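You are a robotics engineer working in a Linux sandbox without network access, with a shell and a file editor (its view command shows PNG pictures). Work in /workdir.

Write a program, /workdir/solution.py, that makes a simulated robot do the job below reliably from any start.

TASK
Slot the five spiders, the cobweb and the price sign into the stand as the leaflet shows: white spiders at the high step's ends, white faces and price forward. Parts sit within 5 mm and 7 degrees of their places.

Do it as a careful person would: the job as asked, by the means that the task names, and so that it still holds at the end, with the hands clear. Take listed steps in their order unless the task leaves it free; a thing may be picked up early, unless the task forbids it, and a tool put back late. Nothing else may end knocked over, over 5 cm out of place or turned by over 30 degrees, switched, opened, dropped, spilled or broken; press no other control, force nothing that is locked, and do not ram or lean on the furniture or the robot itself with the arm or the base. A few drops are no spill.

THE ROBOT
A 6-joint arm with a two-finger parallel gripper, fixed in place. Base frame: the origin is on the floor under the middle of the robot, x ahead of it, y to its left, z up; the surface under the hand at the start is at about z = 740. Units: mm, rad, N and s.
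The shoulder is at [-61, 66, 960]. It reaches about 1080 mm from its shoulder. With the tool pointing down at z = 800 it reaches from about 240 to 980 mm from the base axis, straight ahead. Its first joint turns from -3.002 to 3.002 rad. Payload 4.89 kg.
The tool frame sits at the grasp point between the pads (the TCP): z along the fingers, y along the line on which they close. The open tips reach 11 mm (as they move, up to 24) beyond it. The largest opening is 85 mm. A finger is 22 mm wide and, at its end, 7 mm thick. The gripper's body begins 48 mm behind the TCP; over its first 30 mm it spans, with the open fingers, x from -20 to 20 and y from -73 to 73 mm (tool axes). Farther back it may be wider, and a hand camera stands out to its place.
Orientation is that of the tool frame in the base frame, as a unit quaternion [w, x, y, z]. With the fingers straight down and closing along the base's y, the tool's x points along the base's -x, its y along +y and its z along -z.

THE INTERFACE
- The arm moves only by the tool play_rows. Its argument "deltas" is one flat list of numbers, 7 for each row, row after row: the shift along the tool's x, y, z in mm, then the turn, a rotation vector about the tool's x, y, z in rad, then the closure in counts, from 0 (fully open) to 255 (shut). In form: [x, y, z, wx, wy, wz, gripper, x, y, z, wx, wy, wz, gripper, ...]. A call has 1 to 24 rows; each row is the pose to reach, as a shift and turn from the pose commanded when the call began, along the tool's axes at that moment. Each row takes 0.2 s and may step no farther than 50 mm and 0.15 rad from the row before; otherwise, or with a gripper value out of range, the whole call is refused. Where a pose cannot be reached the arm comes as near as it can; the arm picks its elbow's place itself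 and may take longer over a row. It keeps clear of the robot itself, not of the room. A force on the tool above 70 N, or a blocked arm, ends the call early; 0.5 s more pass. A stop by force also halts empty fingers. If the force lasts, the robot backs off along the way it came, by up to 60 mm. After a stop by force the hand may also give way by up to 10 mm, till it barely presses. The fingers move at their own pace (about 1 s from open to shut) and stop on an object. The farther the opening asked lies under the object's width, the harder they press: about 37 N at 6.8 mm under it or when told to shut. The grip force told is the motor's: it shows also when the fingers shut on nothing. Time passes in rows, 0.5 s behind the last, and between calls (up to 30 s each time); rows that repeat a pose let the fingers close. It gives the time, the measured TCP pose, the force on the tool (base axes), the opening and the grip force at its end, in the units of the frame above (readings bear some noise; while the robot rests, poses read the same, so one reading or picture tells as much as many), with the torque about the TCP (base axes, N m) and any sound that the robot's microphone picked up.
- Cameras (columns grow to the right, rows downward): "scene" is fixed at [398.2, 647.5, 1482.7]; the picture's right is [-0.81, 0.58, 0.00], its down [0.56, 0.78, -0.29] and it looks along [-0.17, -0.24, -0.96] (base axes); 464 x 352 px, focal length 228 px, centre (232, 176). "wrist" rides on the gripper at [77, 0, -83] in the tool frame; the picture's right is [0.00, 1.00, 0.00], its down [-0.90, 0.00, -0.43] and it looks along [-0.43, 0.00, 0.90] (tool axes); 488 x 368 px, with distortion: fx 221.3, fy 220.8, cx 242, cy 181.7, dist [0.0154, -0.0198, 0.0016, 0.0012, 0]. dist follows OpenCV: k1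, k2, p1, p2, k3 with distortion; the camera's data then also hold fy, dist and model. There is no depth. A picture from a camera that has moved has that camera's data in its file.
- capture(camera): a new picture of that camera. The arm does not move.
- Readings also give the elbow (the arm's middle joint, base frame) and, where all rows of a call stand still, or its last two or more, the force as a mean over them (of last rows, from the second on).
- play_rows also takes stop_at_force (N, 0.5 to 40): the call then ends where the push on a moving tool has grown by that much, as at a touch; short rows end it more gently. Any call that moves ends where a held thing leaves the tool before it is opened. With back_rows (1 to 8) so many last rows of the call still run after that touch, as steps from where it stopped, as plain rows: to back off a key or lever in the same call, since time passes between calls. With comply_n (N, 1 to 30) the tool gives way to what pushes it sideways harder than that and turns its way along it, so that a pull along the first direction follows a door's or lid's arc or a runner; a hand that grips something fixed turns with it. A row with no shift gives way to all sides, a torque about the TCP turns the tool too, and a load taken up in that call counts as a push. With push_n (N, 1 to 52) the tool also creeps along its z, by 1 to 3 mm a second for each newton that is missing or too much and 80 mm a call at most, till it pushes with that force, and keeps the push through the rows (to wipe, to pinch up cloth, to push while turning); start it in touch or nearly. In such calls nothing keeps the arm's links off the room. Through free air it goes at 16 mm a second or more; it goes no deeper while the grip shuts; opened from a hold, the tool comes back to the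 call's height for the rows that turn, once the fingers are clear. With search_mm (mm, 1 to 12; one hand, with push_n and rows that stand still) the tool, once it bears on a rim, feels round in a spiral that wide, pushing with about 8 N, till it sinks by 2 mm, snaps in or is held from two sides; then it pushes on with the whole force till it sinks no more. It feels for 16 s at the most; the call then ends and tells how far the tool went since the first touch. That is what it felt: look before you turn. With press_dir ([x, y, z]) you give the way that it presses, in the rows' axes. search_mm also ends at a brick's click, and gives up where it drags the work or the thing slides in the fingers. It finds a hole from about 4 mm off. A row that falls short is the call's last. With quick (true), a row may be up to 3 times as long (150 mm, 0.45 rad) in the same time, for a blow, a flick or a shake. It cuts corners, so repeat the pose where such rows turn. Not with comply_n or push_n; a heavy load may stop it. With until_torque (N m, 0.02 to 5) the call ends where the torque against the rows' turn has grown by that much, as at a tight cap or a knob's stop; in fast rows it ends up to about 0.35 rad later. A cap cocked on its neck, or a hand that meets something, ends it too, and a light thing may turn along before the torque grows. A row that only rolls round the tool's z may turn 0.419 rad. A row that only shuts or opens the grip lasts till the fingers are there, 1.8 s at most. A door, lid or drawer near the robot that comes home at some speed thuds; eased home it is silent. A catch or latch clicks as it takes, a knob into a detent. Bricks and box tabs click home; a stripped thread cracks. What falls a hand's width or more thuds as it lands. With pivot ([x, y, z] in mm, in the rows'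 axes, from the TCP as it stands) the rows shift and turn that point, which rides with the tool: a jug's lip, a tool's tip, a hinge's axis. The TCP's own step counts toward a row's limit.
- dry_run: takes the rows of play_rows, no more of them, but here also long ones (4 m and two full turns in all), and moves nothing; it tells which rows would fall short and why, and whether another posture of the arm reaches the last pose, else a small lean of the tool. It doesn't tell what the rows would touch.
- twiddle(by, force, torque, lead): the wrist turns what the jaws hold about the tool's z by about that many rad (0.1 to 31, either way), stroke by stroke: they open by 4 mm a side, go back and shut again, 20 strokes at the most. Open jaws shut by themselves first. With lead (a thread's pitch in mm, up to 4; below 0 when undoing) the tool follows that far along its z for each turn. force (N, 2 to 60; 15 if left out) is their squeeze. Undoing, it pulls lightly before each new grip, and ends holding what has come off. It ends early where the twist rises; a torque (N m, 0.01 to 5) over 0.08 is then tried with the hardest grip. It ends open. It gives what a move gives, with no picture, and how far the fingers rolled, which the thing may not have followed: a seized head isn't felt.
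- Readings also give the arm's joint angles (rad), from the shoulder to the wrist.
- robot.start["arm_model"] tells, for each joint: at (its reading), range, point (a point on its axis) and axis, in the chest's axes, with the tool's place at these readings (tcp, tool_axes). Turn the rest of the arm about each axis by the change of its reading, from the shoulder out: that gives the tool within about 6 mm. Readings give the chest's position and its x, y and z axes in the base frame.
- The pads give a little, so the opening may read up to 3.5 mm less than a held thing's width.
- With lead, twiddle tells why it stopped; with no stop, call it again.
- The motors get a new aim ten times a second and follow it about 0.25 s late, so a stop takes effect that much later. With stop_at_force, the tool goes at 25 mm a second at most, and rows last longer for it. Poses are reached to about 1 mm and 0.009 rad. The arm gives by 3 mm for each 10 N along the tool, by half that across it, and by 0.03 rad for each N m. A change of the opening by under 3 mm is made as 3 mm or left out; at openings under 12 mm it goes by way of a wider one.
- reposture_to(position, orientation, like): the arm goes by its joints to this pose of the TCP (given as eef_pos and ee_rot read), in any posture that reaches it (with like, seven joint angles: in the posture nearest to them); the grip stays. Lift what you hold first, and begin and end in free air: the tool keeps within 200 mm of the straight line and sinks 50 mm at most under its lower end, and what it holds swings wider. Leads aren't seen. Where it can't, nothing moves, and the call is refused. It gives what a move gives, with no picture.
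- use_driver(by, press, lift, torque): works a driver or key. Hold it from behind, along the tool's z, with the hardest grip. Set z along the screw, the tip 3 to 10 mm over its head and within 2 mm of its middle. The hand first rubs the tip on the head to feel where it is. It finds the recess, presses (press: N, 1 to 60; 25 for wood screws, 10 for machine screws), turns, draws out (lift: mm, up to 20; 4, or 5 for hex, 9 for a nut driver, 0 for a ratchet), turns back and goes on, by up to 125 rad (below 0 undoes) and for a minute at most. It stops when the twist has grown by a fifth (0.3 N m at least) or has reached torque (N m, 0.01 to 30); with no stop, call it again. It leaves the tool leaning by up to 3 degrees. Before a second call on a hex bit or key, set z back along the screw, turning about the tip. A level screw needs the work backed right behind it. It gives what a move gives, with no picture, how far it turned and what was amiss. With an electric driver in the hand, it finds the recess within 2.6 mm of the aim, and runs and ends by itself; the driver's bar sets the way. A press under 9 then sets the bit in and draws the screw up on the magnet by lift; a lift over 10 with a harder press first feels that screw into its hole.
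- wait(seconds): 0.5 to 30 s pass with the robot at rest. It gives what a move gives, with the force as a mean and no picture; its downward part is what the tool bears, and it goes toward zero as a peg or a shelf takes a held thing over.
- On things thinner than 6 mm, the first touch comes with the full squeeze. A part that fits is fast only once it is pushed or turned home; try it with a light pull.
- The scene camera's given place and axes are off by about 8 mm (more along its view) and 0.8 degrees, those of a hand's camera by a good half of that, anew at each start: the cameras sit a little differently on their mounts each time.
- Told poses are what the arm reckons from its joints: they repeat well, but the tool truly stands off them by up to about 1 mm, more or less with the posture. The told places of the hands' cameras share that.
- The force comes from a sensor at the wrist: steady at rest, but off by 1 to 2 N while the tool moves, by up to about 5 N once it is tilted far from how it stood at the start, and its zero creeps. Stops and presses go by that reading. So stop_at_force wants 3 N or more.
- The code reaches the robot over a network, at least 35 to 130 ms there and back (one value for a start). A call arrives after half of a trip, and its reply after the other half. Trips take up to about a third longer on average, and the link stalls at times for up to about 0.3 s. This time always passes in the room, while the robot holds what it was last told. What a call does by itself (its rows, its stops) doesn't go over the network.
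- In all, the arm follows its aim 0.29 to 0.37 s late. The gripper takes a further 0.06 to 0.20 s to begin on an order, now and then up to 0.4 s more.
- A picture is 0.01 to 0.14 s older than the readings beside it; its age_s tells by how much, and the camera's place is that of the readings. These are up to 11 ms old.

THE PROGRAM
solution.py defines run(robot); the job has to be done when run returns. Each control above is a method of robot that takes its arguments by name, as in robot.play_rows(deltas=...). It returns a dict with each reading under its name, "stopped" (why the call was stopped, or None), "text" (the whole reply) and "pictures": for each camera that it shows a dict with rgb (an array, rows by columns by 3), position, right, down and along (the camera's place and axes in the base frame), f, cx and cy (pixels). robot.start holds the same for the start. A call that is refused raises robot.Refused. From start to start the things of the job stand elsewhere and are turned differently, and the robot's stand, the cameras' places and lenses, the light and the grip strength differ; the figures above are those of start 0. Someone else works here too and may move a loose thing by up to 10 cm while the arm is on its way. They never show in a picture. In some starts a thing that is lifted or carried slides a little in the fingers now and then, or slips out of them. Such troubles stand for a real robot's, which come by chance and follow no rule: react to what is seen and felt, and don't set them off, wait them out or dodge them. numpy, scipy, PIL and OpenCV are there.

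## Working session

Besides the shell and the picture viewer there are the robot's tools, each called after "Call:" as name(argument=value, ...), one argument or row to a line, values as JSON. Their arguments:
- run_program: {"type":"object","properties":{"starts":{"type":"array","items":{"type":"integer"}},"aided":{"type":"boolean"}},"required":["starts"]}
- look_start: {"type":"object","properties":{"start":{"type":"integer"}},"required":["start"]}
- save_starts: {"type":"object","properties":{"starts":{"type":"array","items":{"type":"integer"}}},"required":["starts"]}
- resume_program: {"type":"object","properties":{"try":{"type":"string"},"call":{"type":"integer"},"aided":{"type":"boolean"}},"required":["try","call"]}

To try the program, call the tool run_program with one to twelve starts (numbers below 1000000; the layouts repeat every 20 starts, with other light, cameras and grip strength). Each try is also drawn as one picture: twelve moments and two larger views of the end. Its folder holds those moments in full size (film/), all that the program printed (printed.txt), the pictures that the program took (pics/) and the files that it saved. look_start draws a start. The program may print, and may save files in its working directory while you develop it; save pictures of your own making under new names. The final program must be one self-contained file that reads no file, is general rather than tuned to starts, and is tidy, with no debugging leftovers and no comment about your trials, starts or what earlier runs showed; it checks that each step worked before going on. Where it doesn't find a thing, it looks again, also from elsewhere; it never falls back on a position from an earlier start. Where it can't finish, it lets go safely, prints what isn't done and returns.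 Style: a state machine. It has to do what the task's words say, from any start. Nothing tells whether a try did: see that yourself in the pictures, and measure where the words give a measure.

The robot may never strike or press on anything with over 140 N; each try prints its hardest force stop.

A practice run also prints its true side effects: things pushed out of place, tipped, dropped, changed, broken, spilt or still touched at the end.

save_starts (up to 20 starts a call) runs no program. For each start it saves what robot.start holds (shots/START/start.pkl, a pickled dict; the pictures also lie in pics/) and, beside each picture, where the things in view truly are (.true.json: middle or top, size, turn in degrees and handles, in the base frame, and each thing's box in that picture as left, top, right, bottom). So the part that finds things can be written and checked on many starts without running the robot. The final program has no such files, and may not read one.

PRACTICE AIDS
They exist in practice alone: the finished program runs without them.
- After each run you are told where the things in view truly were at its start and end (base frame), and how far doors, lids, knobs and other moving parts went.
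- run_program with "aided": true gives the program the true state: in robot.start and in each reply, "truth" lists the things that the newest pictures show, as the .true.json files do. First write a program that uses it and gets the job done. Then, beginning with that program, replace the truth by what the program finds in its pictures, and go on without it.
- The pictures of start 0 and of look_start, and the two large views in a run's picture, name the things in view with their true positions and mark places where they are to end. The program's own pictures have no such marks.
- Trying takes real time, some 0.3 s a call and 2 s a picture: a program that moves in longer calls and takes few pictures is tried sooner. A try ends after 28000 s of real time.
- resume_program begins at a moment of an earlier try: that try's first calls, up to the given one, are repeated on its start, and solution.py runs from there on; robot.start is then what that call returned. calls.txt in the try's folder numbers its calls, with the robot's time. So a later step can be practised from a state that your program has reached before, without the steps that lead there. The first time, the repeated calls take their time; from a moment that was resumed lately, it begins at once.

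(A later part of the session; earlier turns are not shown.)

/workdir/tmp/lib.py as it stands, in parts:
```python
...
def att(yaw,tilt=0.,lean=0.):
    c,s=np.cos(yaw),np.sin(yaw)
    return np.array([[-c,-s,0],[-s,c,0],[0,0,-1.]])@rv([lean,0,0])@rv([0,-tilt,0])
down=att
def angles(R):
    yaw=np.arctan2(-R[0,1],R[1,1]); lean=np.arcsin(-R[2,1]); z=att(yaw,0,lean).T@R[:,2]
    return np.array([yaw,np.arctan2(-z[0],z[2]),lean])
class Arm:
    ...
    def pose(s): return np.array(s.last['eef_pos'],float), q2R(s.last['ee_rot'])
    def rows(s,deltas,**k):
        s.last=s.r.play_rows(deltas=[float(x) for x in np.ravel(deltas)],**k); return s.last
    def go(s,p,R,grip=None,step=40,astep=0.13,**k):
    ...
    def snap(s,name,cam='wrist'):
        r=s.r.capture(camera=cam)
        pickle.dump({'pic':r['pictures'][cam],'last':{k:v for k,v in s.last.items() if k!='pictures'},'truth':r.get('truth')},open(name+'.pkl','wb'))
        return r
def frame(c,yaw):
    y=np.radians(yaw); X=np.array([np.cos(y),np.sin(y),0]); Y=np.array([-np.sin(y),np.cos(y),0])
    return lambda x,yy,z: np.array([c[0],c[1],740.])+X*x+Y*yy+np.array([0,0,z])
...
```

Call:
run_program(
  starts=[16,0,1,2,3,4],
  aided=true,
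)

```text
start 16: the program ran to its end; ended at 67 s after 43 calls; force stops 0; side effects: none; picture: runs/007_start16/film.png
truly, at the start (base frame, mm): stepped display stand middle [313.0, 383.0, 772.0], turned -36.0 degrees; brown display spider middle [52.0, 608.0, 803.0], turned -48.0 degrees; brown display spider middle [513.0, 141.0, 803.0], turned -48.0 degrees; brown display spider middle [602.0, 220.0, 803.0], turned -48.0 degrees; white display spider middle [97.0, 648.0, 803.0], turned -48.0 degrees; white display spider middle [557.0, 180.0, 803.0], turned -48.0 degrees; cobweb cutout middle [140.0, 687.0, 836.0], turned -48.0 degrees; price sign middle [468.0, 101.0, 782.0], turned -48.0 degrees; spider leaflet middle [486.0, 591.0, 873.0], turned -53.0 degrees; spider and price board middle [535.0, 160.0, 751.0], turned -48.0 degrees; spider and cobweb board middle [75.0, 628.0, 751.0], turned -48.0 degrees
truly, at the end (base frame, mm): stepped display stand middle [313.0, 383.0, 772.0], turned -36.0 degrees; brown display spider middle [52.0, 608.0, 803.0], turned -48.0 degrees; brown display spider middle [513.0, 141.0, 803.0], turned -48.0 degrees; brown display spider middle [603.0, 221.0, 803.0], turned -48.0 degrees; white display spider middle [97.0, 648.0, 803.0], turned -48.0 degrees; white display spider middle [556.0, 183.0, 803.0], turned -48.0 degrees; cobweb cutout middle [140.0, 687.0, 836.0], turned -48.0 degrees; price sign middle [468.0, 101.0, 782.0], turned -48.0 degrees; spider and price board middle [536.0, 161.0, 751.0], turned -48.0 degrees; folded orange t-shirt middle [717.0, -39.0, 771.0], turned -44.0 degrees; folded orange t-shirt middle [722.0, -29.0, 750.0], turned -46.0 degrees; orange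 t-shirt middle [749.0, 309.0, 772.0], its own corners (two of the hem, then the upper outer ends) [[696.0, 250.0, 741.0], [741.0, 307.0, 741.0], [853.0, 275.0, 741.0], [656.0, 325.0, 741.0]], the middle of its top edge [824.0, 353.0, 745.0], 21% lying open
.0 3.1 24.1 
there 19.5 [-1.1  0.4 44.9] 90 101.0 2.7 23.5 
low 20.6 [-0.7 -0.4 44.3] 90 101.0 2.7 24.0 
back 23.1 [-0.8 -0.2 50.2] 90 103.0 3.1 24.2 
there 25.5 [-0.3 -0.2 49.5] 90 104.0 3.1 23.9 
low 26.6 [-0.7  0.2 49.5] 90 102.0 3.1 24.3 
back 29.1 [-0.9 -0.4 50. ] 90 101.0 3.1 24.3 
end 29.1 [-0.1  0.2 50. ] 90 101.0 3.1 24.3 
stopped clock: 32.3
eef_pos: [556.8, 181.6, 852.9]
ee_rot: [0.0, 0.408, 0.913, -0.001]
wrist_force: [-0.5, 0.1, 1.3]
torque: [0.01, -0.12, 0.0]
finger_gap: 3.1
gripper_force: 24.5
joint angles: [0.094, 0.305, 0.0, 2.025, 2.33, 1.571, 0.935]
elbow: [187.0, 19.1, 1365.2]
joints allow a turn about the tool's z of: [2.094, -3.84]
chest position: [-0.0, 0.0, 959.9]
chest axes: [[1.0, 0.0, 0.0], [0.0, 1.0, 0.0], [0.0, 0.0, 1.0]]
stopped in row 1: the force on the tool changed by as much as was asked; the commanded pose now lies on the row's line, as far along as the tool got
down 32.3 [-0.5 -0.2 49.9] 90 102.0 3.1 24.5 stopped in row 1: the force on the tool changed by as much as was asked; the commanded pose now lies on the row's line, as far along as the tool got
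at 38.6 [-0.2 -0.1 38. ] 90 57.0 27.9 0.1 
shut 40.1 [-0.2  0.1 37.9] 89 57.0 2.7 23.8 
lift 41.5 [-0.3 -0.1 38.2] 90 57.0 2.7 23.6 
up 43.0 [-0.   0.3 38.6] 90 57.0 2.7 23.9 
there 45.7 [ 0.1 -0.2 38.4] 90 57.0 2.7 24.0 
low 46.7 [-0.4 -0.3 38.4] 90 57.0 2.7 24.4 
back 49.2 [ 0.2  0.6 38.4] 90 57.0 2.7 23.8 
there 51.8 [-0.4  0.  37.9] 89 58.0 2.7 24.2 
low 52.9 [ 0.1 -0.3 37.9] 90 57.0 2.7 23.9 
back 55.4 [-0.3 -0.3 37.5] 90 57.0 2.7 24.2 
there 58.0 [ 0.3 -0.3 37.7] 90 58.0 2.7 24.0 
low 59.0 [-0.4  0.5 37.6] 90 57.0 2.7 23.3 
back 61.5 [-0.2 -0.5 37.6] 90 57.0 2.7 23.6 
end 61.5 [-0.2 -0.5 37.6] 90 57.0 2.7 23.6 
stopped clock: 64.7
eef_pos: [467.8, 100.5, 827.8]
ee_rot: [0.001, 0.408, 0.913, 0.0]
wrist_force: [-0.2, 0.4, 1.6]
torque: [-0.02, -0.01, 0.01]
finger_gap: 2.7
gripper_force: 24.3
joint angles: [-0.082, 0.14, 0.0, 2.349, 2.491, 1.571, 0.757]
elbow: [118.9, 1.9, 1381.0]
joints allow a turn about the tool's z of: [2.269, -3.665]
chest position: [-0.0, 0.0, 959.9]
chest axes: [[1.0, 0.0, 0.0], [0.0, 1.0, 0.0], [0.0, 0.0, 1.0]]
stopped in row 1: the force on the tool changed by as much as was asked; the commanded pose now lies on the row's line, as far along as the tool got
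down 64.7 [ 0.3  0.5 37.8] 90 58.0 2.7 24.3 stopped in row 1: the force on the tool changed by as much as was asked; the commanded pose now lies on the row's line, as far along as the tool got

start 0: the program ran to its end; ended at 72 s after 43 calls; force stops 0; side effects: none; picture: runs/007_start0/film.png
truly, at the start (base frame, mm): stepped display stand middle [332.0, 474.0, 772.0], turned 124.0 degrees; brown display spider middle [18.0, 661.0, 803.0], turned -40.0 degrees; brown display spider middle [517.0, 192.0, 803.0], turned -54.0 degrees; brown display spider middle [614.0, 262.0, 803.0], turned -54.0 degrees; white display spider middle [56.0, 707.0, 803.0], turned -40.0 degrees; white display spider middle [565.0, 227.0, 803.0], turned -54.0 degrees; cobweb cutout middle [93.0, 751.0, 836.0], turned -40.0 degrees; price sign middle [468.0, 157.0, 782.0], turned -54.0 degrees; spider and cobweb board middle [37.0, 684.0, 751.0], turned -40.0 degrees
truly, at the end (base frame, mm): stepped display stand middle [332.0, 474.0, 772.0], turned 124.0 degrees; brown display spider middle [18.0, 661.0, 803.0], turned -40.0 degrees; brown display spider middle [516.0, 192.0, 803.0], turned -54.0 degrees; brown display spider middle [614.0, 262.0, 803.0], turned -54.0 degrees; white display spider middle [56.0, 707.0, 803.0], turned -40.0 degrees; white display spider middle [564.0, 226.0, 803.0], turned -54.0 degrees; cobweb cutout middle [93.0, 751.0, 836.0], turned -40.0 degrees; price sign middle [467.0, 157.0, 782.0], turned -54.0 degrees; spider and price board middle [541.0, 209.0, 751.0], turned -54.0 degrees; folded orange t-shirt middle [717.0, 32.0, 771.0], turned -44.0 degrees; folded orange t-shirt middle [722.0, 42.0, 750.0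], turned -46.0 degrees; orange t-shirt middle [749.0, 380.0, 772.0], its own corners (two of the hem, then the upper outer ends) [[696.0, 321.0, 741.0], [741.0, 378.0, 741.0], [853.0, 345.0, 741.0], [656.0, 396.0, 741.0]], the middle of its top edge [824.0, 423.0, 745.0], 21% lying open
99.0 3.2 31.3 
there 22.0 [-0.7 -0.8 45.1] 89 99.0 2.9 31.9 
low 23.2 [ 0.  -0.1 45.1] 89 99.0 2.9 31.5 
back 25.8 [-0.5 -0.4 45.6] 89 98.0 3.2 31.7 
there 28.4 [-0.2 -1.2 45.8] 89 99.0 2.9 31.3 
low 29.6 [-0.6 -0.7 45.5] 89 100.0 2.9 31.6 
back 32.2 [-0.6 -0.7 45.1] 89 99.0 3.2 31.7 
end 32.2 [-0.6 -0.7 45.1] 89 99.0 3.2 31.7 
stopped clock: 35.4
eef_pos: [565.0, 228.1, 856.1]
ee_rot: [0.001, 0.456, 0.89, 0.001]
wrist_force: [0.5, 0.1, 1.5]
torque: [0.07, 0.05, 0.0]
finger_gap: 3.2
gripper_force: 32.1
joint angles: [0.18, 0.347, 0.0, 1.953, 2.302, 1.569, 1.126]
elbow: [201.2, 33.1, 1359.0]
joints allow a turn about the tool's z of: [1.92, -4.189]
chest position: [-0.1, -0.2, 959.8]
chest axes: [[1.0, 0.0, 0.0], [0.0, 1.0, 0.0], [0.0, 0.0, 1.0]]
stopped in row 1: the force on the tool changed by as much as was asked; the commanded pose now lies on the row's line, as far along as the tool got
down 35.4 [-0.  -0.2 45.1] 89 99.0 3.2 32.1 stopped in row 1: the force on the tool changed by as much as was asked; the commanded pose now lies on the row's line, as far along as the tool got
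at 42.0 [-0.1  1.2 38.4] 90 57.0 28.0 0.1 
shut 43.6 [-0.2  0.8 38.4] 91 57.0 2.9 31.8 
lift 45.0 [ 0.   0.  37.8] 90 57.0 2.9 31.2 
up 46.8 [-0.2  0.5 38.7] 90 57.0 2.9 31.2 
there 49.5 [-0.7 -0.5 38.6] 90 57.0 2.9 31.6 
low 50.7 [-0.7  0.4 38.1] 90 57.0 2.9 32.3 
back 53.2 [-0.6 -0.1 38. ] 90 57.0 2.9 31.2 
there 55.9 [-0.5 -0.5 38.3] 90 57.0 2.9 31.5 
low 57.1 [ 0.  -0.4 38.1] 90 57.0 2.9 31.4 
back 59.7 [-0.1  0.5 38.4] 90 57.0 2.9 31.4 
there 62.3 [-0.2 -0.3 38.4] 90 58.0 2.9 31.3 
low 63.5 [-0.1 -0.3 38.2] 90 57.0 2.9 31.6 
back 66.0 [-0.5  0.  38.1] 90 58.0 2.9 32.3 
end 66.0 [-0.5  0.  38.1] 90 58.0 2.9 32.3 
stopped clock: 69.5
eef_pos: [467.7, 157.4, 826.7]
ee_rot: [-0.002, 0.455, 0.89, 0.0]
wrist_force: [-0.1, -0.6, -0.3]
torque: [0.08, 0.04, -0.02]
finger_gap: 2.9
gripper_force: 31.3
joint angles: [0.056, 0.178, 0.0, 2.3, 2.477, 1.569, 1.002]
elbow: [134.9, 11.1, 1378.0]
joints allow a turn about the tool's z of: [1.92, -4.014]
chest position: [0.0, -0.2, 959.8]
chest axes: [[1.0, 0.0, -0.0001], [0.0, 1.0, 0.0], [0.0001, 0.0, 1.0]]
stopped in row 1: the force on the tool changed by as much as was asked; the commanded pose now lies on the row's line, as far along as the tool got
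down 69.5 [-0.6  0.1 38.7] 90 57.0 2.9 31.3 stopped in row 1: the force on the tool changed by as much as was asked; the commanded pose now lies on the row's line, as far along as the tool got

start 1: the program ran to its end; ended at 72 s after 43 calls; force stops 0; side effects: none; picture: runs/007_start1/film.png
truly, at the start (base frame, mm): stepped display stand middle [389.0, 326.0, 772.0], turned 128.0 degrees; brown display spider middle [120.0, 530.0, 803.0], turned -44.0 degrees; brown display spider middle [599.0, 53.0, 803.0], turned -60.0 degrees; brown display spider middle [702.0, 114.0, 803.0], turned -60.0 degrees; white display spider middle [161.0, 573.0, 803.0], turned -44.0 degrees; white display spider middle [651.0, 84.0, 803.0], turned -60.0 degrees; cobweb cutout middle [202.0, 614.0, 836.0], turned -44.0 degrees; price sign middle [547.0, 23.0, 782.0], turned -60.0 degrees; spider leaflet middle [588.0, 496.0, 873.0], turned -52.0 degrees; spider and cobweb board middle [141.0, 551.0, 751.0], turned -44.0 degrees
truly, at the end (base frame, mm): stepped display stand middle [389.0, 326.0, 772.0], turned 128.0 degrees; brown display spider middle [120.0, 530.0, 803.0], turned -44.0 degrees; brown display spider middle [599.0, 53.0, 803.0], turned -60.0 degrees; brown display spider middle [702.0, 114.0, 803.0], turned -60.0 degrees; white display spider middle [161.0, 573.0, 803.0], turned -44.0 degrees; white display spider middle [649.0, 83.0, 803.0], turned -60.0 degrees; cobweb cutout middle [202.0, 614.0, 836.0], turned -44.0 degrees; price sign middle [547.0, 23.0, 782.0], turned -60.0 degrees; spider and price board middle [625.0, 69.0, 751.0], turned -60.0 degrees; folded orange t-shirt middle [788.0, -109.0, 771.0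], turned -44.0 degrees; folded orange t-shirt middle [792.0, -100.0, 750.0], turned -46.0 degrees; orange t-shirt middle [819.0, 239.0, 772.0], its own corners (two of the hem, then the upper outer ends) [[767.0, 179.0, 741.0], [812.0, 236.0, 741.0], [924.0, 204.0, 741.0], [726.0, 254.0, 741.0]], the middle of its top edge [894.0, 282.0, 745.0], 21% lying open
.0 3.3 16.9 
there 21.6 [ 1.3 -0.1 40.8] 90 98.0 3.3 16.0 
low 22.7 [ 0.9 -0.  40.9] 90 98.0 3.3 16.5 
back 25.5 [ 1.6 -0.3 40.8] 90 98.0 3.3 16.1 
there 28.0 [ 1.6 -0.7 40.6] 90 98.0 3.3 16.9 
low 29.1 [ 0.9  0.2 40.4] 90 98.0 3.3 16.2 
back 31.9 [ 1.3 -0.  41. ] 90 98.0 3.3 15.8 
end 31.9 [ 1.3 -0.  41. ] 90 99.0 3.3 15.8 
stopped clock: 35.6
eef_pos: [651.3, 83.0, 843.4]
ee_rot: [-0.001, 0.499, 0.866, -0.001]
wrist_force: [0.3, -0.4, 0.4]
torque: [0.05, 0.06, 0.02]
finger_gap: 3.3
gripper_force: 15.9
joint angles: [-0.087, 0.452, 0.0, 1.833, 2.283, 1.571, 0.958]
elbow: [246.0, -9.0, 1341.9]
joints allow a turn about the tool's z of: [2.094, -4.014]
chest position: [0.0, -0.1, 959.9]
chest axes: [[1.0, 0.0, 0.0], [0.0, 1.0, 0.0], [0.0, 0.0, 1.0]]
stopped in row 1: the force on the tool changed by as much as was asked; the commanded pose now lies on the row's line, as far along as the tool got
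down 35.6 [ 1.5 -0.5 40.4] 90 99.0 3.3 15.9 stopped in row 1: the force on the tool changed by as much as was asked; the commanded pose now lies on the row's line, as far along as the tool got
at 42.0 [ 0.  -0.5 38.7] 90 57.0 27.9 0.1 
shut 43.6 [ 0.1 -0.4 38.4] 90 57.0 2.9 16.3 
lift 44.9 [-0.3  0.2 38.8] 90 57.0 2.9 16.0 
up 46.5 [-0.7 -0.1 37.9] 90 57.0 2.9 15.5 
there 49.2 [ 0.1 -0.2 38.3] 90 57.0 2.9 16.4 
low 50.3 [-0.  -0.1 38.3] 90 57.0 2.9 15.7 
back 52.9 [-0.1 -0.3 38.6] 90 57.0 2.9 16.3 
there 55.6 [-0.3 -0.  38.4] 90 57.0 2.9 15.9 
low 56.7 [ 0.2 -0.8 38.7] 90 57.0 2.9 15.7 
back 59.2 [-0.4  0.5 37.9] 90 57.0 2.9 16.3 
there 61.8 [ 0.2 -0.2 38.1] 90 58.0 2.9 16.3 
low 62.9 [ 0.4 -0.7 37.6] 90 57.0 2.9 16.3 
back 65.5 [ 0.5 -0.2 37.8] 90 57.0 2.9 16.3 
end 65.5 [ 0.5 -0.2 37.8] 90 57.0 2.9 16.3 
stopped clock: 69.2
eef_pos: [547.4, 22.7, 820.3]
ee_rot: [-0.002, 0.498, 0.867, 0.001]
wrist_force: [-0.2, 0.1, 0.9]
torque: [0.02, -0.04, 0.01]
finger_gap: 2.9
gripper_force: 16.3
joint angles: [-0.234, 0.293, 0.0, 2.166, 2.457, 1.567, 0.808]
elbow: [181.0, -22.1, 1366.9]
joints allow a turn about the tool's z of: [2.094, -3.84]
chest position: [0.0, -0.1, 959.9]
chest axes: [[1.0, 0.0, 0.0], [0.0, 1.0, 0.0], [0.0, 0.0, 1.0]]
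stopped in row 1: the force on the tool changed by as much as was asked; the commanded pose now lies on the row's line, as far along as the tool got
down 69.2 [ 0.3 -0.2 38.3] 90 58.0 2.9 16.3 stopped in row 1: the force on the tool changed by as much as was asked; the commanded pose now lies on the row's line, as far along as the tool got

start 2: the program ran to its end; ended at 72 s after 43 calls; force stops 0; side effects: none; picture: runs/007_start2/film.png
truly, at the start (base frame, mm): stepped display stand middle [395.0, 618.0, 772.0], turned -34.0 degrees; brown display spider middle [116.0, 786.0, 803.0], turned -42.0 degrees; brown display spider middle [605.0, 314.0, 803.0], turned -45.0 degrees; brown display spider middle [690.0, 399.0, 803.0], turned -45.0 degrees; white display spider middle [156.0, 831.0, 803.0], turned -42.0 degrees; white display spider middle [647.0, 357.0, 803.0], turned -45.0 degrees; cobweb cutout middle [194.0, 874.0, 836.0], turned -42.0 degrees; price sign middle [563.0, 272.0, 782.0], turned -45.0 degrees; spider and price board middle [626.0, 336.0, 751.0], turned -45.0 degrees; folded orange t-shirt middle [788.0, 173.0, 771.0], turned -44.0 degrees; folded orange t-shirt middle [792.0, 183.0, 750.0], turned -46.0 degrees
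truly, at the end (base frame, mm): stepped display stand middle [395.0, 618.0, 772.0], turned -34.0 degrees; brown display spider middle [116.0, 786.0, 803.0], turned -42.0 degrees; brown display spider middle [605.0, 314.0, 803.0], turned -45.0 degrees; brown display spider middle [690.0, 399.0, 803.0], turned -45.0 degrees; white display spider middle [156.0, 831.0, 803.0], turned -42.0 degrees; white display spider middle [551.0, 408.0, 758.0], turned 17.0 degrees; cobweb cutout middle [194.0, 874.0, 836.0], turned -42.0 degrees; price sign middle [371.0, 678.0, 806.0], turned 18.0 degrees; spider and price board middle [626.0, 335.0, 751.0], turned -45.0 degrees; folded orange t-shirt middle [788.0, 173.0, 771.0], turned -44.0 degrees; folded orange t-shirt middle [792.0, 183.0, 750.0], turned -46.0 degrees; orange t-shirt middle [819.0, 521.0, 772.0], its own corners (two of the hem, then the upper outer ends) [[767.0, 462.0, 741.0], [812.0, 519.0, 741.0], [924.0, 487.0, 741.0], [726.0, 537.0, 741.0]], the middle of its top edge [894.0, 565.0, 745.0], 21% lying open
.9 19.4 
stopped clock: 13.2
eef_pos: [489.4, 520.7, 997.2]
ee_rot: [-0.001, 0.063, 0.998, -0.001]
wrist_force: [0.8, 0.0, 1.1]
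torque: [-0.01, 0.13, 0.0]
finger_gap: 0.0
gripper_force: 19.8
joint angles: [0.682, 0.449, 0.0, 1.391, 1.834, 1.571, 0.808]
elbow: [198.0, 120.9, 1343.1]
joints allow a turn about the tool's z of: [2.094, -3.84]
chest position: [0.1, -0.1, 960.0]
chest axes: [[1.0, 0.0001, 0.0], [-0.0001, 1.0, 0.0], [0.0, 0.0, 1.0]]
heard: thud
stopped in row 7: the held thing left the tool; the commanded pose is now the measured one
there 13.2 [ -75.7 -103.6  239.3] 176 10.0 0.0 19.8 stopped in row 7: the held thing left the tool; the commanded pose is now the measured one
low 14.7 [ -96.7 -242.9  182.5] 176 10.0 0.0 19.2 
back 17.4 [103.4 -31.7 235.3] 176 10.0 0.0 19.0 
there 20.2 [ -93.1 -241.5  243.2] 176 10.0 0.0 18.7 
low 21.3 [ -97.9 -244.2  180.7] 176 10.0 0.0 18.6 
back 24.1 [103.2 -31.1 235. ] 176 10.0 0.0 18.4 
there 26.9 [ -94.5 -241.   243.5] 176 10.0 0.0 18.7 
low 28.0 [ -96.5 -246.   179. ] 176 10.0 0.0 19.6 
back 30.7 [105.3 -30.  235.7] 176 10.0 0.0 18.7 
end 30.7 [105.3 -30.  235.7] 176 10.0 0.0 18.7 
down 34.1 [104.7 -32.6  83.9] 176 10.0 0.0 18.8 
at 40.8 [ 0.6  0.6 38.6] 90 57.0 28.1 0.1 
shut 42.4 [ 0.5  0.5 38.5] 90 57.0 2.9 20.3 
lift 43.8 [ 1. -0. 39.] 90 57.0 2.9 19.8 
up 45.3 [ 0.8  0.2 38.6] 90 58.0 2.9 20.3 
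there 48.2 [ 0.9  0.2 42.7] 90 57.0 2.9 19.7 
low 49.4 [ 0.6 -0.  43.9] 90 58.0 2.9 19.9 
back 52.1 [ 0.4  0.4 44.6] 90 57.0 2.9 20.0 
there 55.0 [ 0.3 -0.  43.7] 90 58.0 2.9 20.0 
low 56.1 [ 0.7  0.6 44.2] 90 57.0 2.9 19.6 
back 58.9 [ 1.   0.1 49.6] 90 57.0 2.9 19.9 
stopped clock: 61.9
eef_pos: [394.3, 617.7, 1000.7]
ee_rot: [-0.001, -0.131, 0.991, 0.0]
wrist_force: [0.8, 0.8, 1.5]
torque: [-0.12, 0.1, 0.0]
finger_gap: 0.0
gripper_force: 20.3
joint angles: [0.881, 0.511, 0.0, 1.286, 1.796, 1.569, 0.618]
elbow: [187.0, 165.1, 1331.1]
joints allow a turn about the tool's z of: [2.443, -3.665]
chest position: [0.1, -0.1, 960.0]
chest axes: [[1.0, 0.0001, 0.0], [-0.0001, 1.0, 0.0], [0.0, 0.0, 1.0]]
heard: thud
stopped in row 10: the held thing left the tool; the commanded pose is now the measured one
there 61.9 [  6.4  64.2 194.7] 0 3.0 0.0 20.3 stopped in row 10: the held thing left the tool; the commanded pose is now the measured one
low 63.0 [  7.1  63.7 134.4] 0 3.0 0.0 20.9 
back 65.7 [  0.8  88.5 219.6] 0 21.0 0.0 20.4 
end 65.7 [  0.8  88.5 219.6] 0 21.0 0.0 20.4 
down 69.2 [-0.6 89.  68. ] 0 21.0 0.0 20.0

start 3: the program ran to its end; ended at 70 s after 43 calls; force stops 0; side effects: none; picture: runs/007_start3/film.png
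truly, at the start (base frame, mm): stepped display stand middle [335.0, 406.0, 772.0], turned 42.0 degrees; brown display spider middle [22.0, 604.0, 803.0], turned -41.0 degrees; brown display spider middle [526.0, 149.0, 803.0], turned -42.0 degrees; brown display spider middle [606.0, 239.0, 803.0], turned -42.0 degrees; white display spider middle [61.0, 649.0, 803.0], turned -41.0 degrees; white display spider middle [566.0, 194.0, 803.0], turned -42.0 degrees; cobweb cutout middle [99.0, 693.0, 836.0], turned -41.0 degrees; price sign middle [486.0, 105.0, 782.0], turned -42.0 degrees; spider and price board middle [546.0, 172.0, 751.0], turned -42.0 degrees; folded orange t-shirt middle [753.0, -3.0, 771.0], turned -44.0 degrees; folded orange t-shirt middle [757.0, 7.0, 750.0], turned -46.0 degrees; orange t-shirt middle [784.0, 345.0, 772.0], its own corners (two of the hem, then the upper outer ends) [[731.0, 285.0, 741.0], [776.0, 343.0, 741.0], [888.0, 310.0, 741.0], [691.0, 360.0, 741.0]], the middle of its top edge [859.0, 388.0, 745.0], 21% lying open
truly, at the end (base frame, mm): stepped display stand middle [335.0, 406.0, 772.0], turned 42.0 degrees; brown display spider middle [22.0, 604.0, 803.0], turned -41.0 degrees; brown display spider middle [526.0, 149.0, 803.0], turned -42.0 degrees; brown display spider middle [606.0, 239.0, 803.0], turned -42.0 degrees; white display spider middle [61.0, 649.0, 803.0], turned -41.0 degrees; white display spider middle [412.0, 375.0, 759.0], turned 19.0 degrees; cobweb cutout middle [99.0, 693.0, 836.0], turned -41.0 degrees; price sign middle [486.0, 105.0, 782.0], turned -42.0 degrees; spider and price board middle [546.0, 172.0, 751.0], turned -42.0 degrees; folded orange t-shirt middle [753.0, -3.0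, 771.0], turned -44.0 degrees; folded orange t-shirt middle [757.0, 7.0, 750.0], turned -46.0 degrees; orange t-shirt middle [784.0, 345.0, 772.0], its own corners (two of the hem, then the upper outer ends) [[731.0, 285.0, 741.0], [776.0, 343.0, 741.0], [888.0, 310.0, 741.0], [691.0, 360.0, 741.0]], the middle of its top edge [859.0, 388.0, 745.0], 21% lying open
98.0 3.1 28.8 
low 13.1 [ 0.6  1.  41.2] 91 99.0 3.1 28.7 
back 15.5 [ 1.1  0.1 40.7] 91 98.0 3.1 28.6 
there 18.0 [ 1.3  1.1 41.1] 90 99.0 3.1 28.8 
low 19.1 [ 0.8 -0.  41.1] 91 99.0 3.1 28.8 
back 22.4 [ 0.6  0.7 40.4] 90 99.0 3.1 28.9 
stopped clock: 24.6
eef_pos: [360.3, 384.5, 998.4]
ee_rot: [0.0, -0.1, 0.995, -0.004]
wrist_force: [0.0, 0.3, -0.6]
torque: [-0.04, -0.02, 0.03]
finger_gap: 0.0
gripper_force: 27.9
joint angles: [0.634, 0.014, 0.0, 1.934, 1.944, 1.58, 0.433]
elbow: [60.1, 8.9, 1385.0]
joints allow a turn about the tool's z of: [2.618, -3.491]
chest position: [0.2, 0.0, 960.1]
chest axes: [[1.0, 0.0, -0.0001], [0.0, 1.0, 0.0], [0.0001, 0.0, 1.0]]
heard: thud
stopped in row 9: the held thing left the tool; the commanded pose is now the measured one
there 24.6 [-49.  -17.7 239.5] 21 53.0 0.0 27.9 stopped in row 9: the held thing left the tool; the commanded pose is now the measured one
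low 26.5 [-62.3 -51.7 181.4] 21 53.0 0.0 27.4 
back 29.1 [235.   31.1 233.7] 21 53.0 0.0 27.5 
end 29.1 [679.3  -1.6 191.9] 90 99.0 0.0 27.5 
down 32.3 [680.  -1.  38.] 90 99.0 0.0 27.6 
at 38.9 [ 0.3  0.4 38.5] 90 57.0 27.9 0.1 
shut 40.4 [ 0.3  0.6 38.7] 90 57.0 2.7 29.0 
lift 41.6 [ 0.   0.3 38.5] 90 57.0 2.7 28.6 
up 43.1 [-0.1  0.5 38.5] 90 57.0 2.7 28.7 
there 45.8 [-0.4  0.3 38.5] 90 57.0 2.7 29.1 
low 46.8 [-0.2  1.1 38.2] 90 57.0 2.7 29.4 
back 50.2 [-0.3  0.8 38.2] 90 57.0 2.7 28.8 
there 52.7 [ 0.2  0.5 38.2] 90 57.0 2.7 29.4 
low 53.8 [-0.1  0.7 38.1] 90 57.0 2.7 29.0 
back 56.2 [ 0.  0. 39.] 90 57.0 2.7 28.4 
there 59.5 [-0.1  0.8 38.2] 90 57.0 2.7 28.6 
low 60.6 [-0.8  0.6 38.6] 90 58.0 2.7 28.6 
back 64.0 [ 0.3  0.4 38.7] 90 57.0 2.7 28.6 
end 64.0 [ 0.3  0.4 38.7] 90 57.0 2.7 28.6 
stopped clock: 67.2
eef_pos: [486.5, 105.1, 828.5]
ee_rot: [0.003, 0.357, 0.934, 0.0]
wrist_force: [-0.6, 0.4, 0.7]
torque: [-0.05, -0.06, 0.01]
finger_gap: 2.7
gripper_force: 28.7
joint angles: [-0.068, 0.178, 0.0, 2.299, 2.48, 1.573, 0.665]
elbow: [134.9, 1.8, 1378.2]
joints allow a turn about the tool's z of: [2.269, -3.665]
chest position: [0.1, 0.0, 960.1]
chest axes: [[1.0, 0.0, 0.0001], [0.0, 1.0, 0.0], [-0.0001, 0.0, 1.0]]
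stopped in row 1: the force on the tool changed by as much as was asked; the commanded pose now lies on the row's line, as far along as the tool got
down 67.2 [-0.2  0.2 38.5] 90 58.0 2.7 28.7 stopped in row 1: the force on the tool changed by as much as was asked; the commanded pose now lies on the row's line, as far along as the tool got

start 4: the program ran to its end; ended at 71 s after 43 calls; force stops 0; side effects: none; picture: runs/007_start4/film.png
truly, at the start (base frame, mm): stepped display stand middle [395.0, 449.0, 772.0], turned -43.0 degrees; brown display spider middle [54.0, 630.0, 803.0], turned -46.0 degrees; brown display spider middle [532.0, 124.0, 803.0], turned -60.0 degrees; brown display spider middle [635.0, 185.0, 803.0], turned -60.0 degrees; white display spider middle [97.0, 671.0, 803.0], turned -46.0 degrees; white display spider middle [583.0, 154.0, 803.0], turned -60.0 degrees; cobweb cutout middle [139.0, 711.0, 836.0], turned -46.0 degrees; price sign middle [480.0, 93.0, 782.0], turned -60.0 degrees; spider leaflet middle [590.0, 656.0, 873.0], turned -35.0 degrees; spider and price board middle [557.0, 139.0, 751.0], turned -60.0 degrees; orange t-shirt middle [784.0, 345.0, 772.0], its own corners (two of the hem, then the upper outer ends) [[731.0, 285.0, 741.0], [776.0, 343.0, 741.0], [888.0, 310.0, 741.0], [691.0, 360.0, 741.0]], the middle of its top edge [859.0, 388.0, 745.0], 21% lying open
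truly, at the end (base frame, mm): stepped display stand middle [395.0, 449.0, 772.0], turned -43.0 degrees; brown display spider middle [54.0, 630.0, 803.0], turned -46.0 degrees; brown display spider middle [531.0, 124.0, 803.0], turned -60.0 degrees; brown display spider middle [635.0, 184.0, 803.0], turned -60.0 degrees; white display spider middle [97.0, 671.0, 803.0], turned -46.0 degrees; white display spider middle [582.0, 153.0, 803.0], turned -60.0 degrees; cobweb cutout middle [139.0, 711.0, 836.0], turned -46.0 degrees; price sign middle [480.0, 94.0, 782.0], turned -60.0 degrees; spider and price board middle [557.0, 139.0, 751.0], turned -60.0 degrees; folded orange t-shirt middle [753.0, -3.0, 771.0], turned -44.0 degrees; folded orange t-shirt middle [757.0, 7.0, 750.0], turned -46.0 degrees; orange t-shirt middle [784.0, 345.0, 772.0], its own corners (two of the hem, then the upper outer ends) [[731.0, 285.0, 741.0], [776.0, 343.0, 741.0], [888.0, 310.0, 741.0], [691.0, 360.0, 741.0]], the middle of its top edge [859.0, 388.0, 745.0], 21% lying open
90 99.0 3.1 38.5 
there 20.5 [ 1.9  0.4 40. ] 90 98.0 3.1 39.0 
low 21.6 [ 2.3 -0.3 40.9] 91 99.0 3.1 38.4 
back 24.2 [ 1.2 -0.1 40. ] 90 98.0 3.1 38.9 
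there 26.7 [ 2.  -0.3 40.3] 91 99.0 3.1 38.8 
low 27.8 [ 1.8  0.7 40.9] 90 99.0 3.1 38.2 
back 30.4 [ 1.3 -0.  40.7] 90 99.0 3.1 39.1 
end 30.4 [ 1.3 -0.  40.7] 90 99.0 3.1 39.1 
stopped clock: 34.0
eef_pos: [584.1, 152.7, 843.2]
ee_rot: [0.002, 0.501, 0.866, -0.001]
wrist_force: [0.4, -0.4, 1.2]
torque: [0.0, 0.06, 0.05]
finger_gap: 3.1
gripper_force: 38.8
joint angles: [0.037, 0.356, 0.0, 1.986, 2.344, 1.576, 1.086]
elbow: [208.1, 13.1, 1358.1]
joints allow a turn about the tool's z of: [1.92, -4.014]
chest position: [0.0, 0.0, 959.9]
chest axes: [[1.0, 0.0, 0.0], [0.0, 1.0, 0.0], [0.0, 0.0, 1.0]]
stopped in row 1: the force on the tool changed by as much as was asked; the commanded pose now lies on the row's line, as far along as the tool got
down 34.0 [ 1.9 -0.3 40.2] 90 99.0 3.1 38.8 stopped in row 1: the force on the tool changed by as much as was asked; the commanded pose now lies on the row's line, as far along as the tool got
at 40.4 [ 1.   1.1 38.4] 90 57.0 28.1 0.1 
shut 41.9 [ 0.1  0.3 38.3] 90 57.0 2.9 39.1 
lift 43.3 [ 0.6 -0.6 39. ] 90 57.0 2.9 38.7 
up 44.8 [ 0.   0.1 38.6] 90 57.0 2.9 38.9 
there 47.6 [ 0.7 -0.  38. ] 90 57.0 2.9 38.5 
low 48.7 [ 0.3 -0.1 38. ] 90 57.0 2.9 38.8 
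back 51.4 [ 0.   0.2 38.8] 90 58.0 2.9 38.4 
there 54.2 [ 0.2 -0.4 38.7] 90 57.0 2.9 38.7 
low 55.3 [ 0.2 -0.4 38. ] 90 57.0 2.9 38.4 
back 58.2 [ 0.7 -0.1 38.2] 90 57.0 2.9 39.0 
there 60.9 [ 0.3 -0.1 38.4] 90 57.0 2.9 39.2 
low 62.0 [ 0.2 -0.7 38.5] 90 57.0 2.9 38.8 
back 64.8 [ 0.3 -0.1 39. ] 90 57.0 2.9 38.5 
end 64.8 [ 0.3 -0.1 39. ] 90 57.0 2.9 38.5 
stopped clock: 68.4
eef_pos: [480.2, 93.3, 820.5]
ee_rot: [-0.002, 0.498, 0.867, -0.001]
wrist_force: [-0.3, -0.2, 1.0]
torque: [0.01, 0.0, 0.03]
finger_gap: 2.9
gripper_force: 38.8
joint angles: [-0.099, 0.182, 0.0, 2.323, 2.499, 1.569, 0.944]
elbow: [137.0, -1.0, 1378.2]
joints allow a turn about the tool's z of: [2.094, -4.014]
chest position: [0.0, 0.0, 959.9]
chest axes: [[1.0, 0.0, 0.0], [0.0, 1.0, 0.0], [0.0, 0.0, 1.0]]
stopped in row 1: the force on the tool changed by as much as was asked; the commanded pose now lies on the row's line, as far along as the tool got
down 68.4 [ 0.6  0.3 38.5] 90 58.0 2.9 38.8 stopped in row 1: the force on the tool changed by as much as was asked; the commanded pose now lies on the row's line, as far along as the tool got
```

```bash
cd /workdir; for s in 16 0 1 2 3 4; do echo "== $s"; grep -E '^(at|shut|lift|up|there|low|back) ' runs/007_start$s/printed.txt | head -10 | cut -c1-44 | tr '\n' '|'; echo; done
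```

```text
== 16
at 6.8 [-1.  -2.1 40.3] 90 99.0 28.3 0.0 |shut 8.3 [-1.   0.1 40.1] 89 99.0 3.1 23.3 |lift 9.6 [-0.4 -0.4 40.9] 90 98.0 3.1 24.1 |up 11.0 [-1.   0.1 41.1] 90 99.0 3.1 23.7 |there 13.5 [-1.4 -0.6 40.9] 89 98.0 3.1 24.1|low 14.6 [-0.7 -0.5 40.4] 90 99.0 3.1 25.0 |back 17.1 [-0.9 -0.  40.8] 90 98.0 3.1 24.1 |there 19.5 [-1.1  0.4 44.9] 90 101.0 2.7 23.|low 20.6 [-0.7 -0.4 44.3] 90 101.0 2.7 24.0 |back 23.1 [-0.8 -0.2 50.2] 90 103.0 3.1 24.2|
== 0
at 8.1 [ 0.2 -0.  39.7] 90 99.0 28.5 0.0 |shut 9.7 [ 0.2 -0.2 39.6] 90 99.0 2.9 31.9 |lift 11.3 [ 0.1  0.2 40.3] 89 99.0 2.9 31.8 |up 12.8 [-0.1  0.3 40.5] 90 98.0 3.2 31.8 |there 15.7 [ 0.3 -0.1 40.3] 90 99.0 2.9 31.8|low 16.9 [-0.  -0.1 40.1] 89 98.0 3.2 31.7 |back 19.4 [-0.6 -0.5 45.9] 89 99.0 3.2 31.3 |there 22.0 [-0.7 -0.8 45.1] 89 99.0 2.9 31.9|low 23.2 [ 0.  -0.1 45.1] 89 99.0 2.9 31.5 |back 25.8 [-0.5 -0.4 45.6] 89 98.0 3.2 31.7 |
== 1
at 8.1 [ 1.1  0.9 40.4] 90 99.0 28.4 0.1 |shut 9.6 [ 1.6  0.  40.3] 90 98.0 3.3 16.5 |lift 10.9 [ 1.6  0.  40.9] 90 98.0 3.3 16.6 |up 12.5 [ 1.3  0.5 40.9] 90 98.0 3.3 15.8 |there 15.1 [ 0.8 -0.2 40.3] 90 99.0 3.3 16.0|low 16.3 [ 1.7  0.2 41.1] 90 99.0 3.3 17.0 |back 19.0 [ 0.9 -0.3 40.9] 90 98.0 3.3 16.9 |there 21.6 [ 1.3 -0.1 40.8] 90 98.0 3.3 16.0|low 22.7 [ 0.9 -0.  40.9] 90 98.0 3.3 16.5 |back 25.5 [ 1.6 -0.3 40.8] 90 98.0 3.3 16.1 |
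== 2
at 6.4 [ 0.8 -0.9 39.9] 90 99.0 28.4 0.2 |shut 7.8 [-0.  -0.1 40. ] 89 99.0 3.2 20.1 |lift 9.3 [-0.4  0.3 53.1] 89 98.0 2.9 19.3 |up 11.0 [-0.5 -0.8 53.2] 90 98.0 2.9 19.4 |there 13.2 [ -75.7 -103.6  239.3] 176 10.0 0|low 14.7 [ -96.7 -242.9  182.5] 176 10.0 0.0|back 17.4 [103.4 -31.7 235.3] 176 10.0 0.0 1|there 20.2 [ -93.1 -241.5  243.2] 176 10.0 0|low 21.3 [ -97.9 -244.2  180.7] 176 10.0 0.0|back 24.1 [103.2 -31.1 235. ] 176 10.0 0.0 1|
== 3
at 5.2 [ 1.  -1.  40.3] 90 99.0 28.6 0.0 |shut 6.7 [ 0.1  0.1 40.2] 89 99.0 2.7 28.6 |lift 8.0 [ 0.6  0.7 40.6] 91 98.0 3.1 28.9 |up 9.4 [ 1.   0.4 40.9] 91 99.0 3.1 28.8 |there 12.0 [ 1.3  0.3 41. ] 90 98.0 3.1 28.8|low 13.1 [ 0.6  1.  41.2] 91 99.0 3.1 28.7 |back 15.5 [ 1.1  0.1 40.7] 91 98.0 3.1 28.6 |there 18.0 [ 1.3  1.1 41.1] 90 99.0 3.1 28.8|low 19.1 [ 0.8 -0.  41.1] 91 99.0 3.1 28.8 |back 22.4 [ 0.6  0.7 40.4] 90 99.0 3.1 28.9 |
== 4
at 6.9 [ 1.8  0.1 40.6] 90 99.0 28.8 0.1 |shut 8.6 [ 1.7 -0.1 40.3] 90 98.0 2.9 38.7 |lift 9.9 [ 1.9  0.  40.4] 90 98.0 3.1 39.0 |up 11.5 [ 1.2  0.4 40.9] 91 99.0 3.1 39.0 |there 14.2 [ 1.8 -0.2 40.4] 90 98.0 3.1 39.0|low 15.3 [ 2.2 -0.3 40.3] 90 100.0 3.1 38.9 |back 18.0 [ 2.2 -0.2 40.6] 90 99.0 3.1 38.5 |there 20.5 [ 1.9  0.4 40. ] 90 98.0 3.1 39.0|low 21.6 [ 2.3 -0.3 40.9] 91 99.0 3.1 38.4 |back 24.2 [ 1.2 -0.1 40. ] 90 98.0 3.1 38.9 |
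```

```bash
cd /workdir; python3 - <<'E'
import cv2,glob,numpy as np
ims=[]
for s in [16,0,1,4]:
    fs=sorted(glob.glob(f'runs/007_start{s}/pics/*wrist.png'))
    for f in [fs[2],fs[3],fs[5]]:
        im=cv2.imread(f)[60:270,222:262]; ims.append(cv2.resize(im,None,fx=4,fy=4,interpolation=cv2.INTER_CUBIC))
cv2.imwrite('tmp/a.png',np.hstack(ims))
E
```

```text
(no output)
```

View /workdir/tmp/a.png

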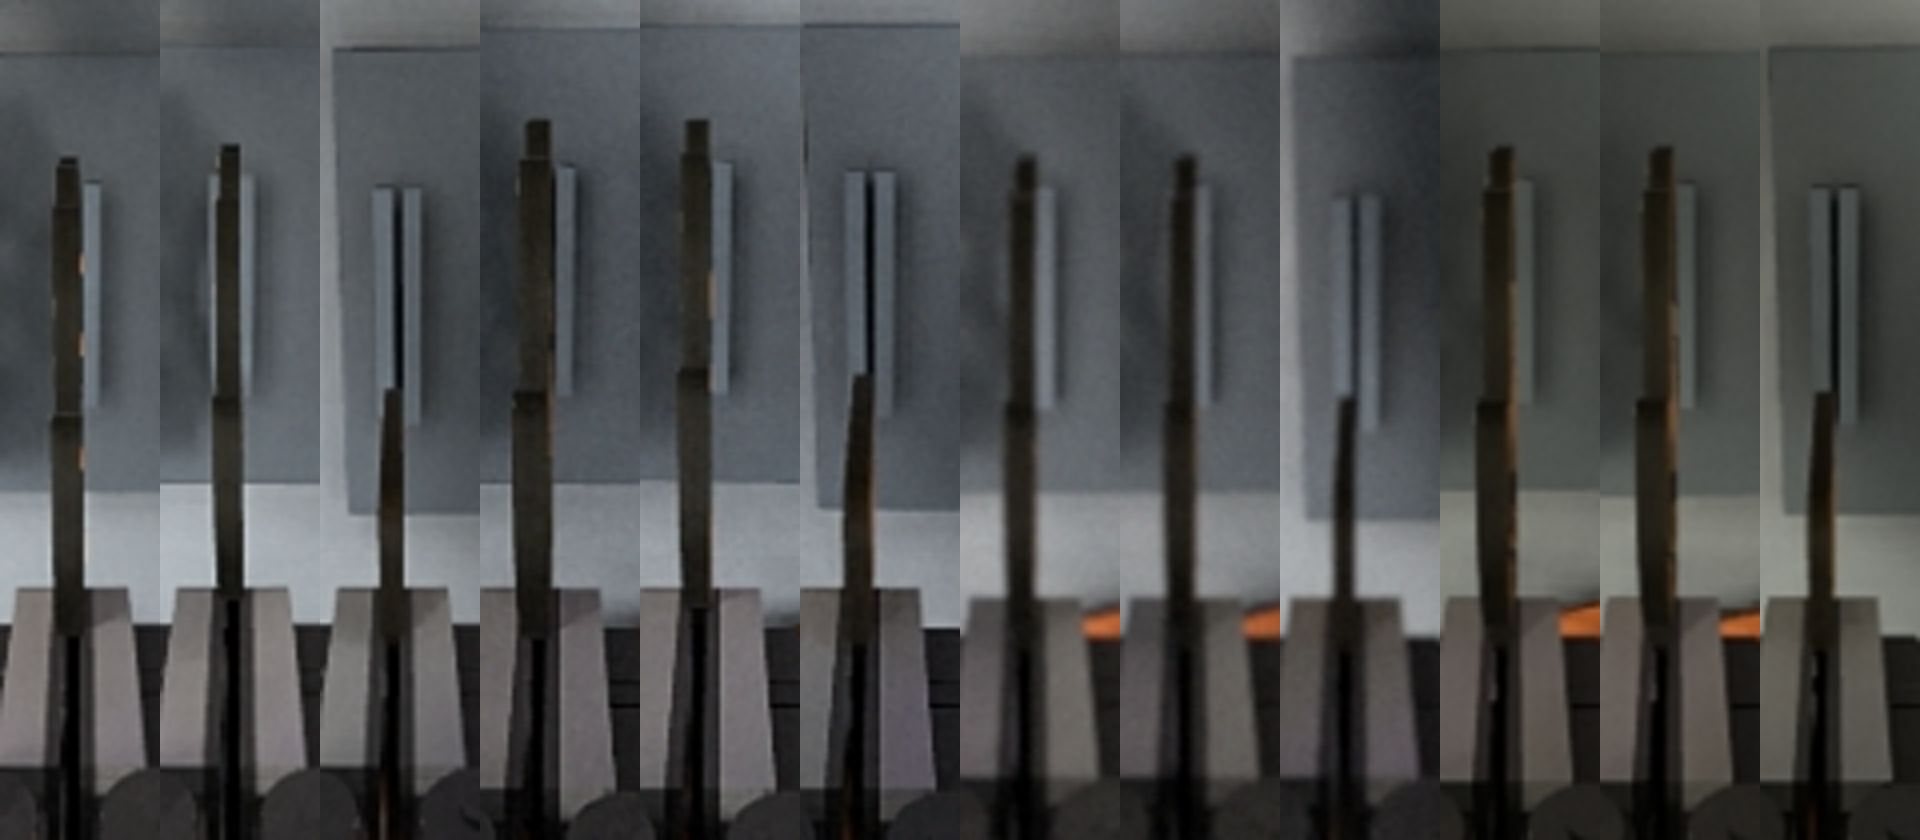

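```bash
cd /workdir; cat tmp/lib.py > solution.py; cat >> solution.py <<'E'
def run(robot):
    a=Arm(robot)
    T=robot.start['truth']
    sg=[t for t in T if t['name']=='price sign'][0]; st=[t for t in T if 'stand' in t['name']][0]
    yaw=sg['yaw']; B=frame(sg['centre'],yaw); R=down(np.radians(yaw))
    a.go([*a.pose()[0][:2],1080],R)
    out=open('log.txt','w'); prev=[None]
    def log(tag,name,snap=False):
        T=(a.snap(tag) if snap else a.last)['truth']; p,Rr=a.pose()
        c=[t for t in T if name in t['name']]
        if not c: return
        t=min(c,key=lambda t:np.linalg.norm(np.array(t['centre'])-p))
        d=att(angles(Rr)[0]).T@(np.array(t['centre'])-p)
        if prev[0] is None or np.linalg.norm(d-prev[0])>2.2:
            print(name,tag,a.last['clock'],d.round(1),t['tilt'],t['foot_top_z'][1]-t['foot_top_z'][0],a.last['finger_gap'],file=out,flush=True); prev[0]=d
        return a.last['finger_gap']>1
    for name,x,y,z,tilt in [('white',0,120,46,0),('brown',38,60,58,-60),('price',0,0,25,0)]:
        R=att(np.radians(yaw),np.radians(tilt)); R2=att(np.radians(yaw+(60 if tilt==0 else 20)),np.radians(tilt))
        p=B(x,y,13+z)-R[:,2]*24; prev[0]=None
        a.go(p+[0,0,130],R,grip=170); a.snap('pre'); a.go(p-R[:,2]*50,R)
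        a.go(p,R,step=20)
        a.grip=255; a.rows([0]*6+[255]); log('shut',name)
        a.go(p+[0,0,15],R,step=5); log('lift',name)
        a.go(p+[0,0,150],R); log('up',name)
        q=np.array([*st['centre'][:2],1000])
        for i in range(3):
            a.go(q,R2)
            if not log('there',name): break
            a.rows([[0]*6+[255]]*15)
            if not log('rest',name): break
            a.go(p+[0,0,150],R)
            if not log('back',name): break
        print('end',a.last['clock'],file=out,flush=True)
        a.go(q+[0,0,60],R); a.go([q[0]*0.3+100,q[1]*0.3-330,1000],R); a.grip=170; a.rows([0]*6+[170]); a.go(p+[0,0,230],R)
import builtins
_p=builtins.print
def print(*a,**k):
    if 'file' in k: _p(*a,**k)
E
sed -i 's/^        a.go(q+\[0,0,60\],R); a.go(\[q.*$/        a.go(p+[0,0,150],R); a.go(p+[0,0,30],R); a.go(p-[0,0,1],R,stop_at_force=3); a.grip=200; a.rows([0]*6+[200]); a.go(p-R[:,2]*50,R); a.go(p+[0,0,150],R)/' solution.py; tail -7 solution.py
```

```text
            if not log('back',name): break
        print('end',a.last['clock'],file=out,flush=True)
        a.go(p+[0,0,150],R); a.go(p+[0,0,30],R); a.go(p-[0,0,1],R,stop_at_force=3); a.grip=200; a.rows([0]*6+[200]); a.go(p-R[:,2]*50,R); a.go(p+[0,0,150],R)
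import builtins
_p=builtins.print
def print(*a,**k):
    if 'file' in k: _p(*a,**k)
```

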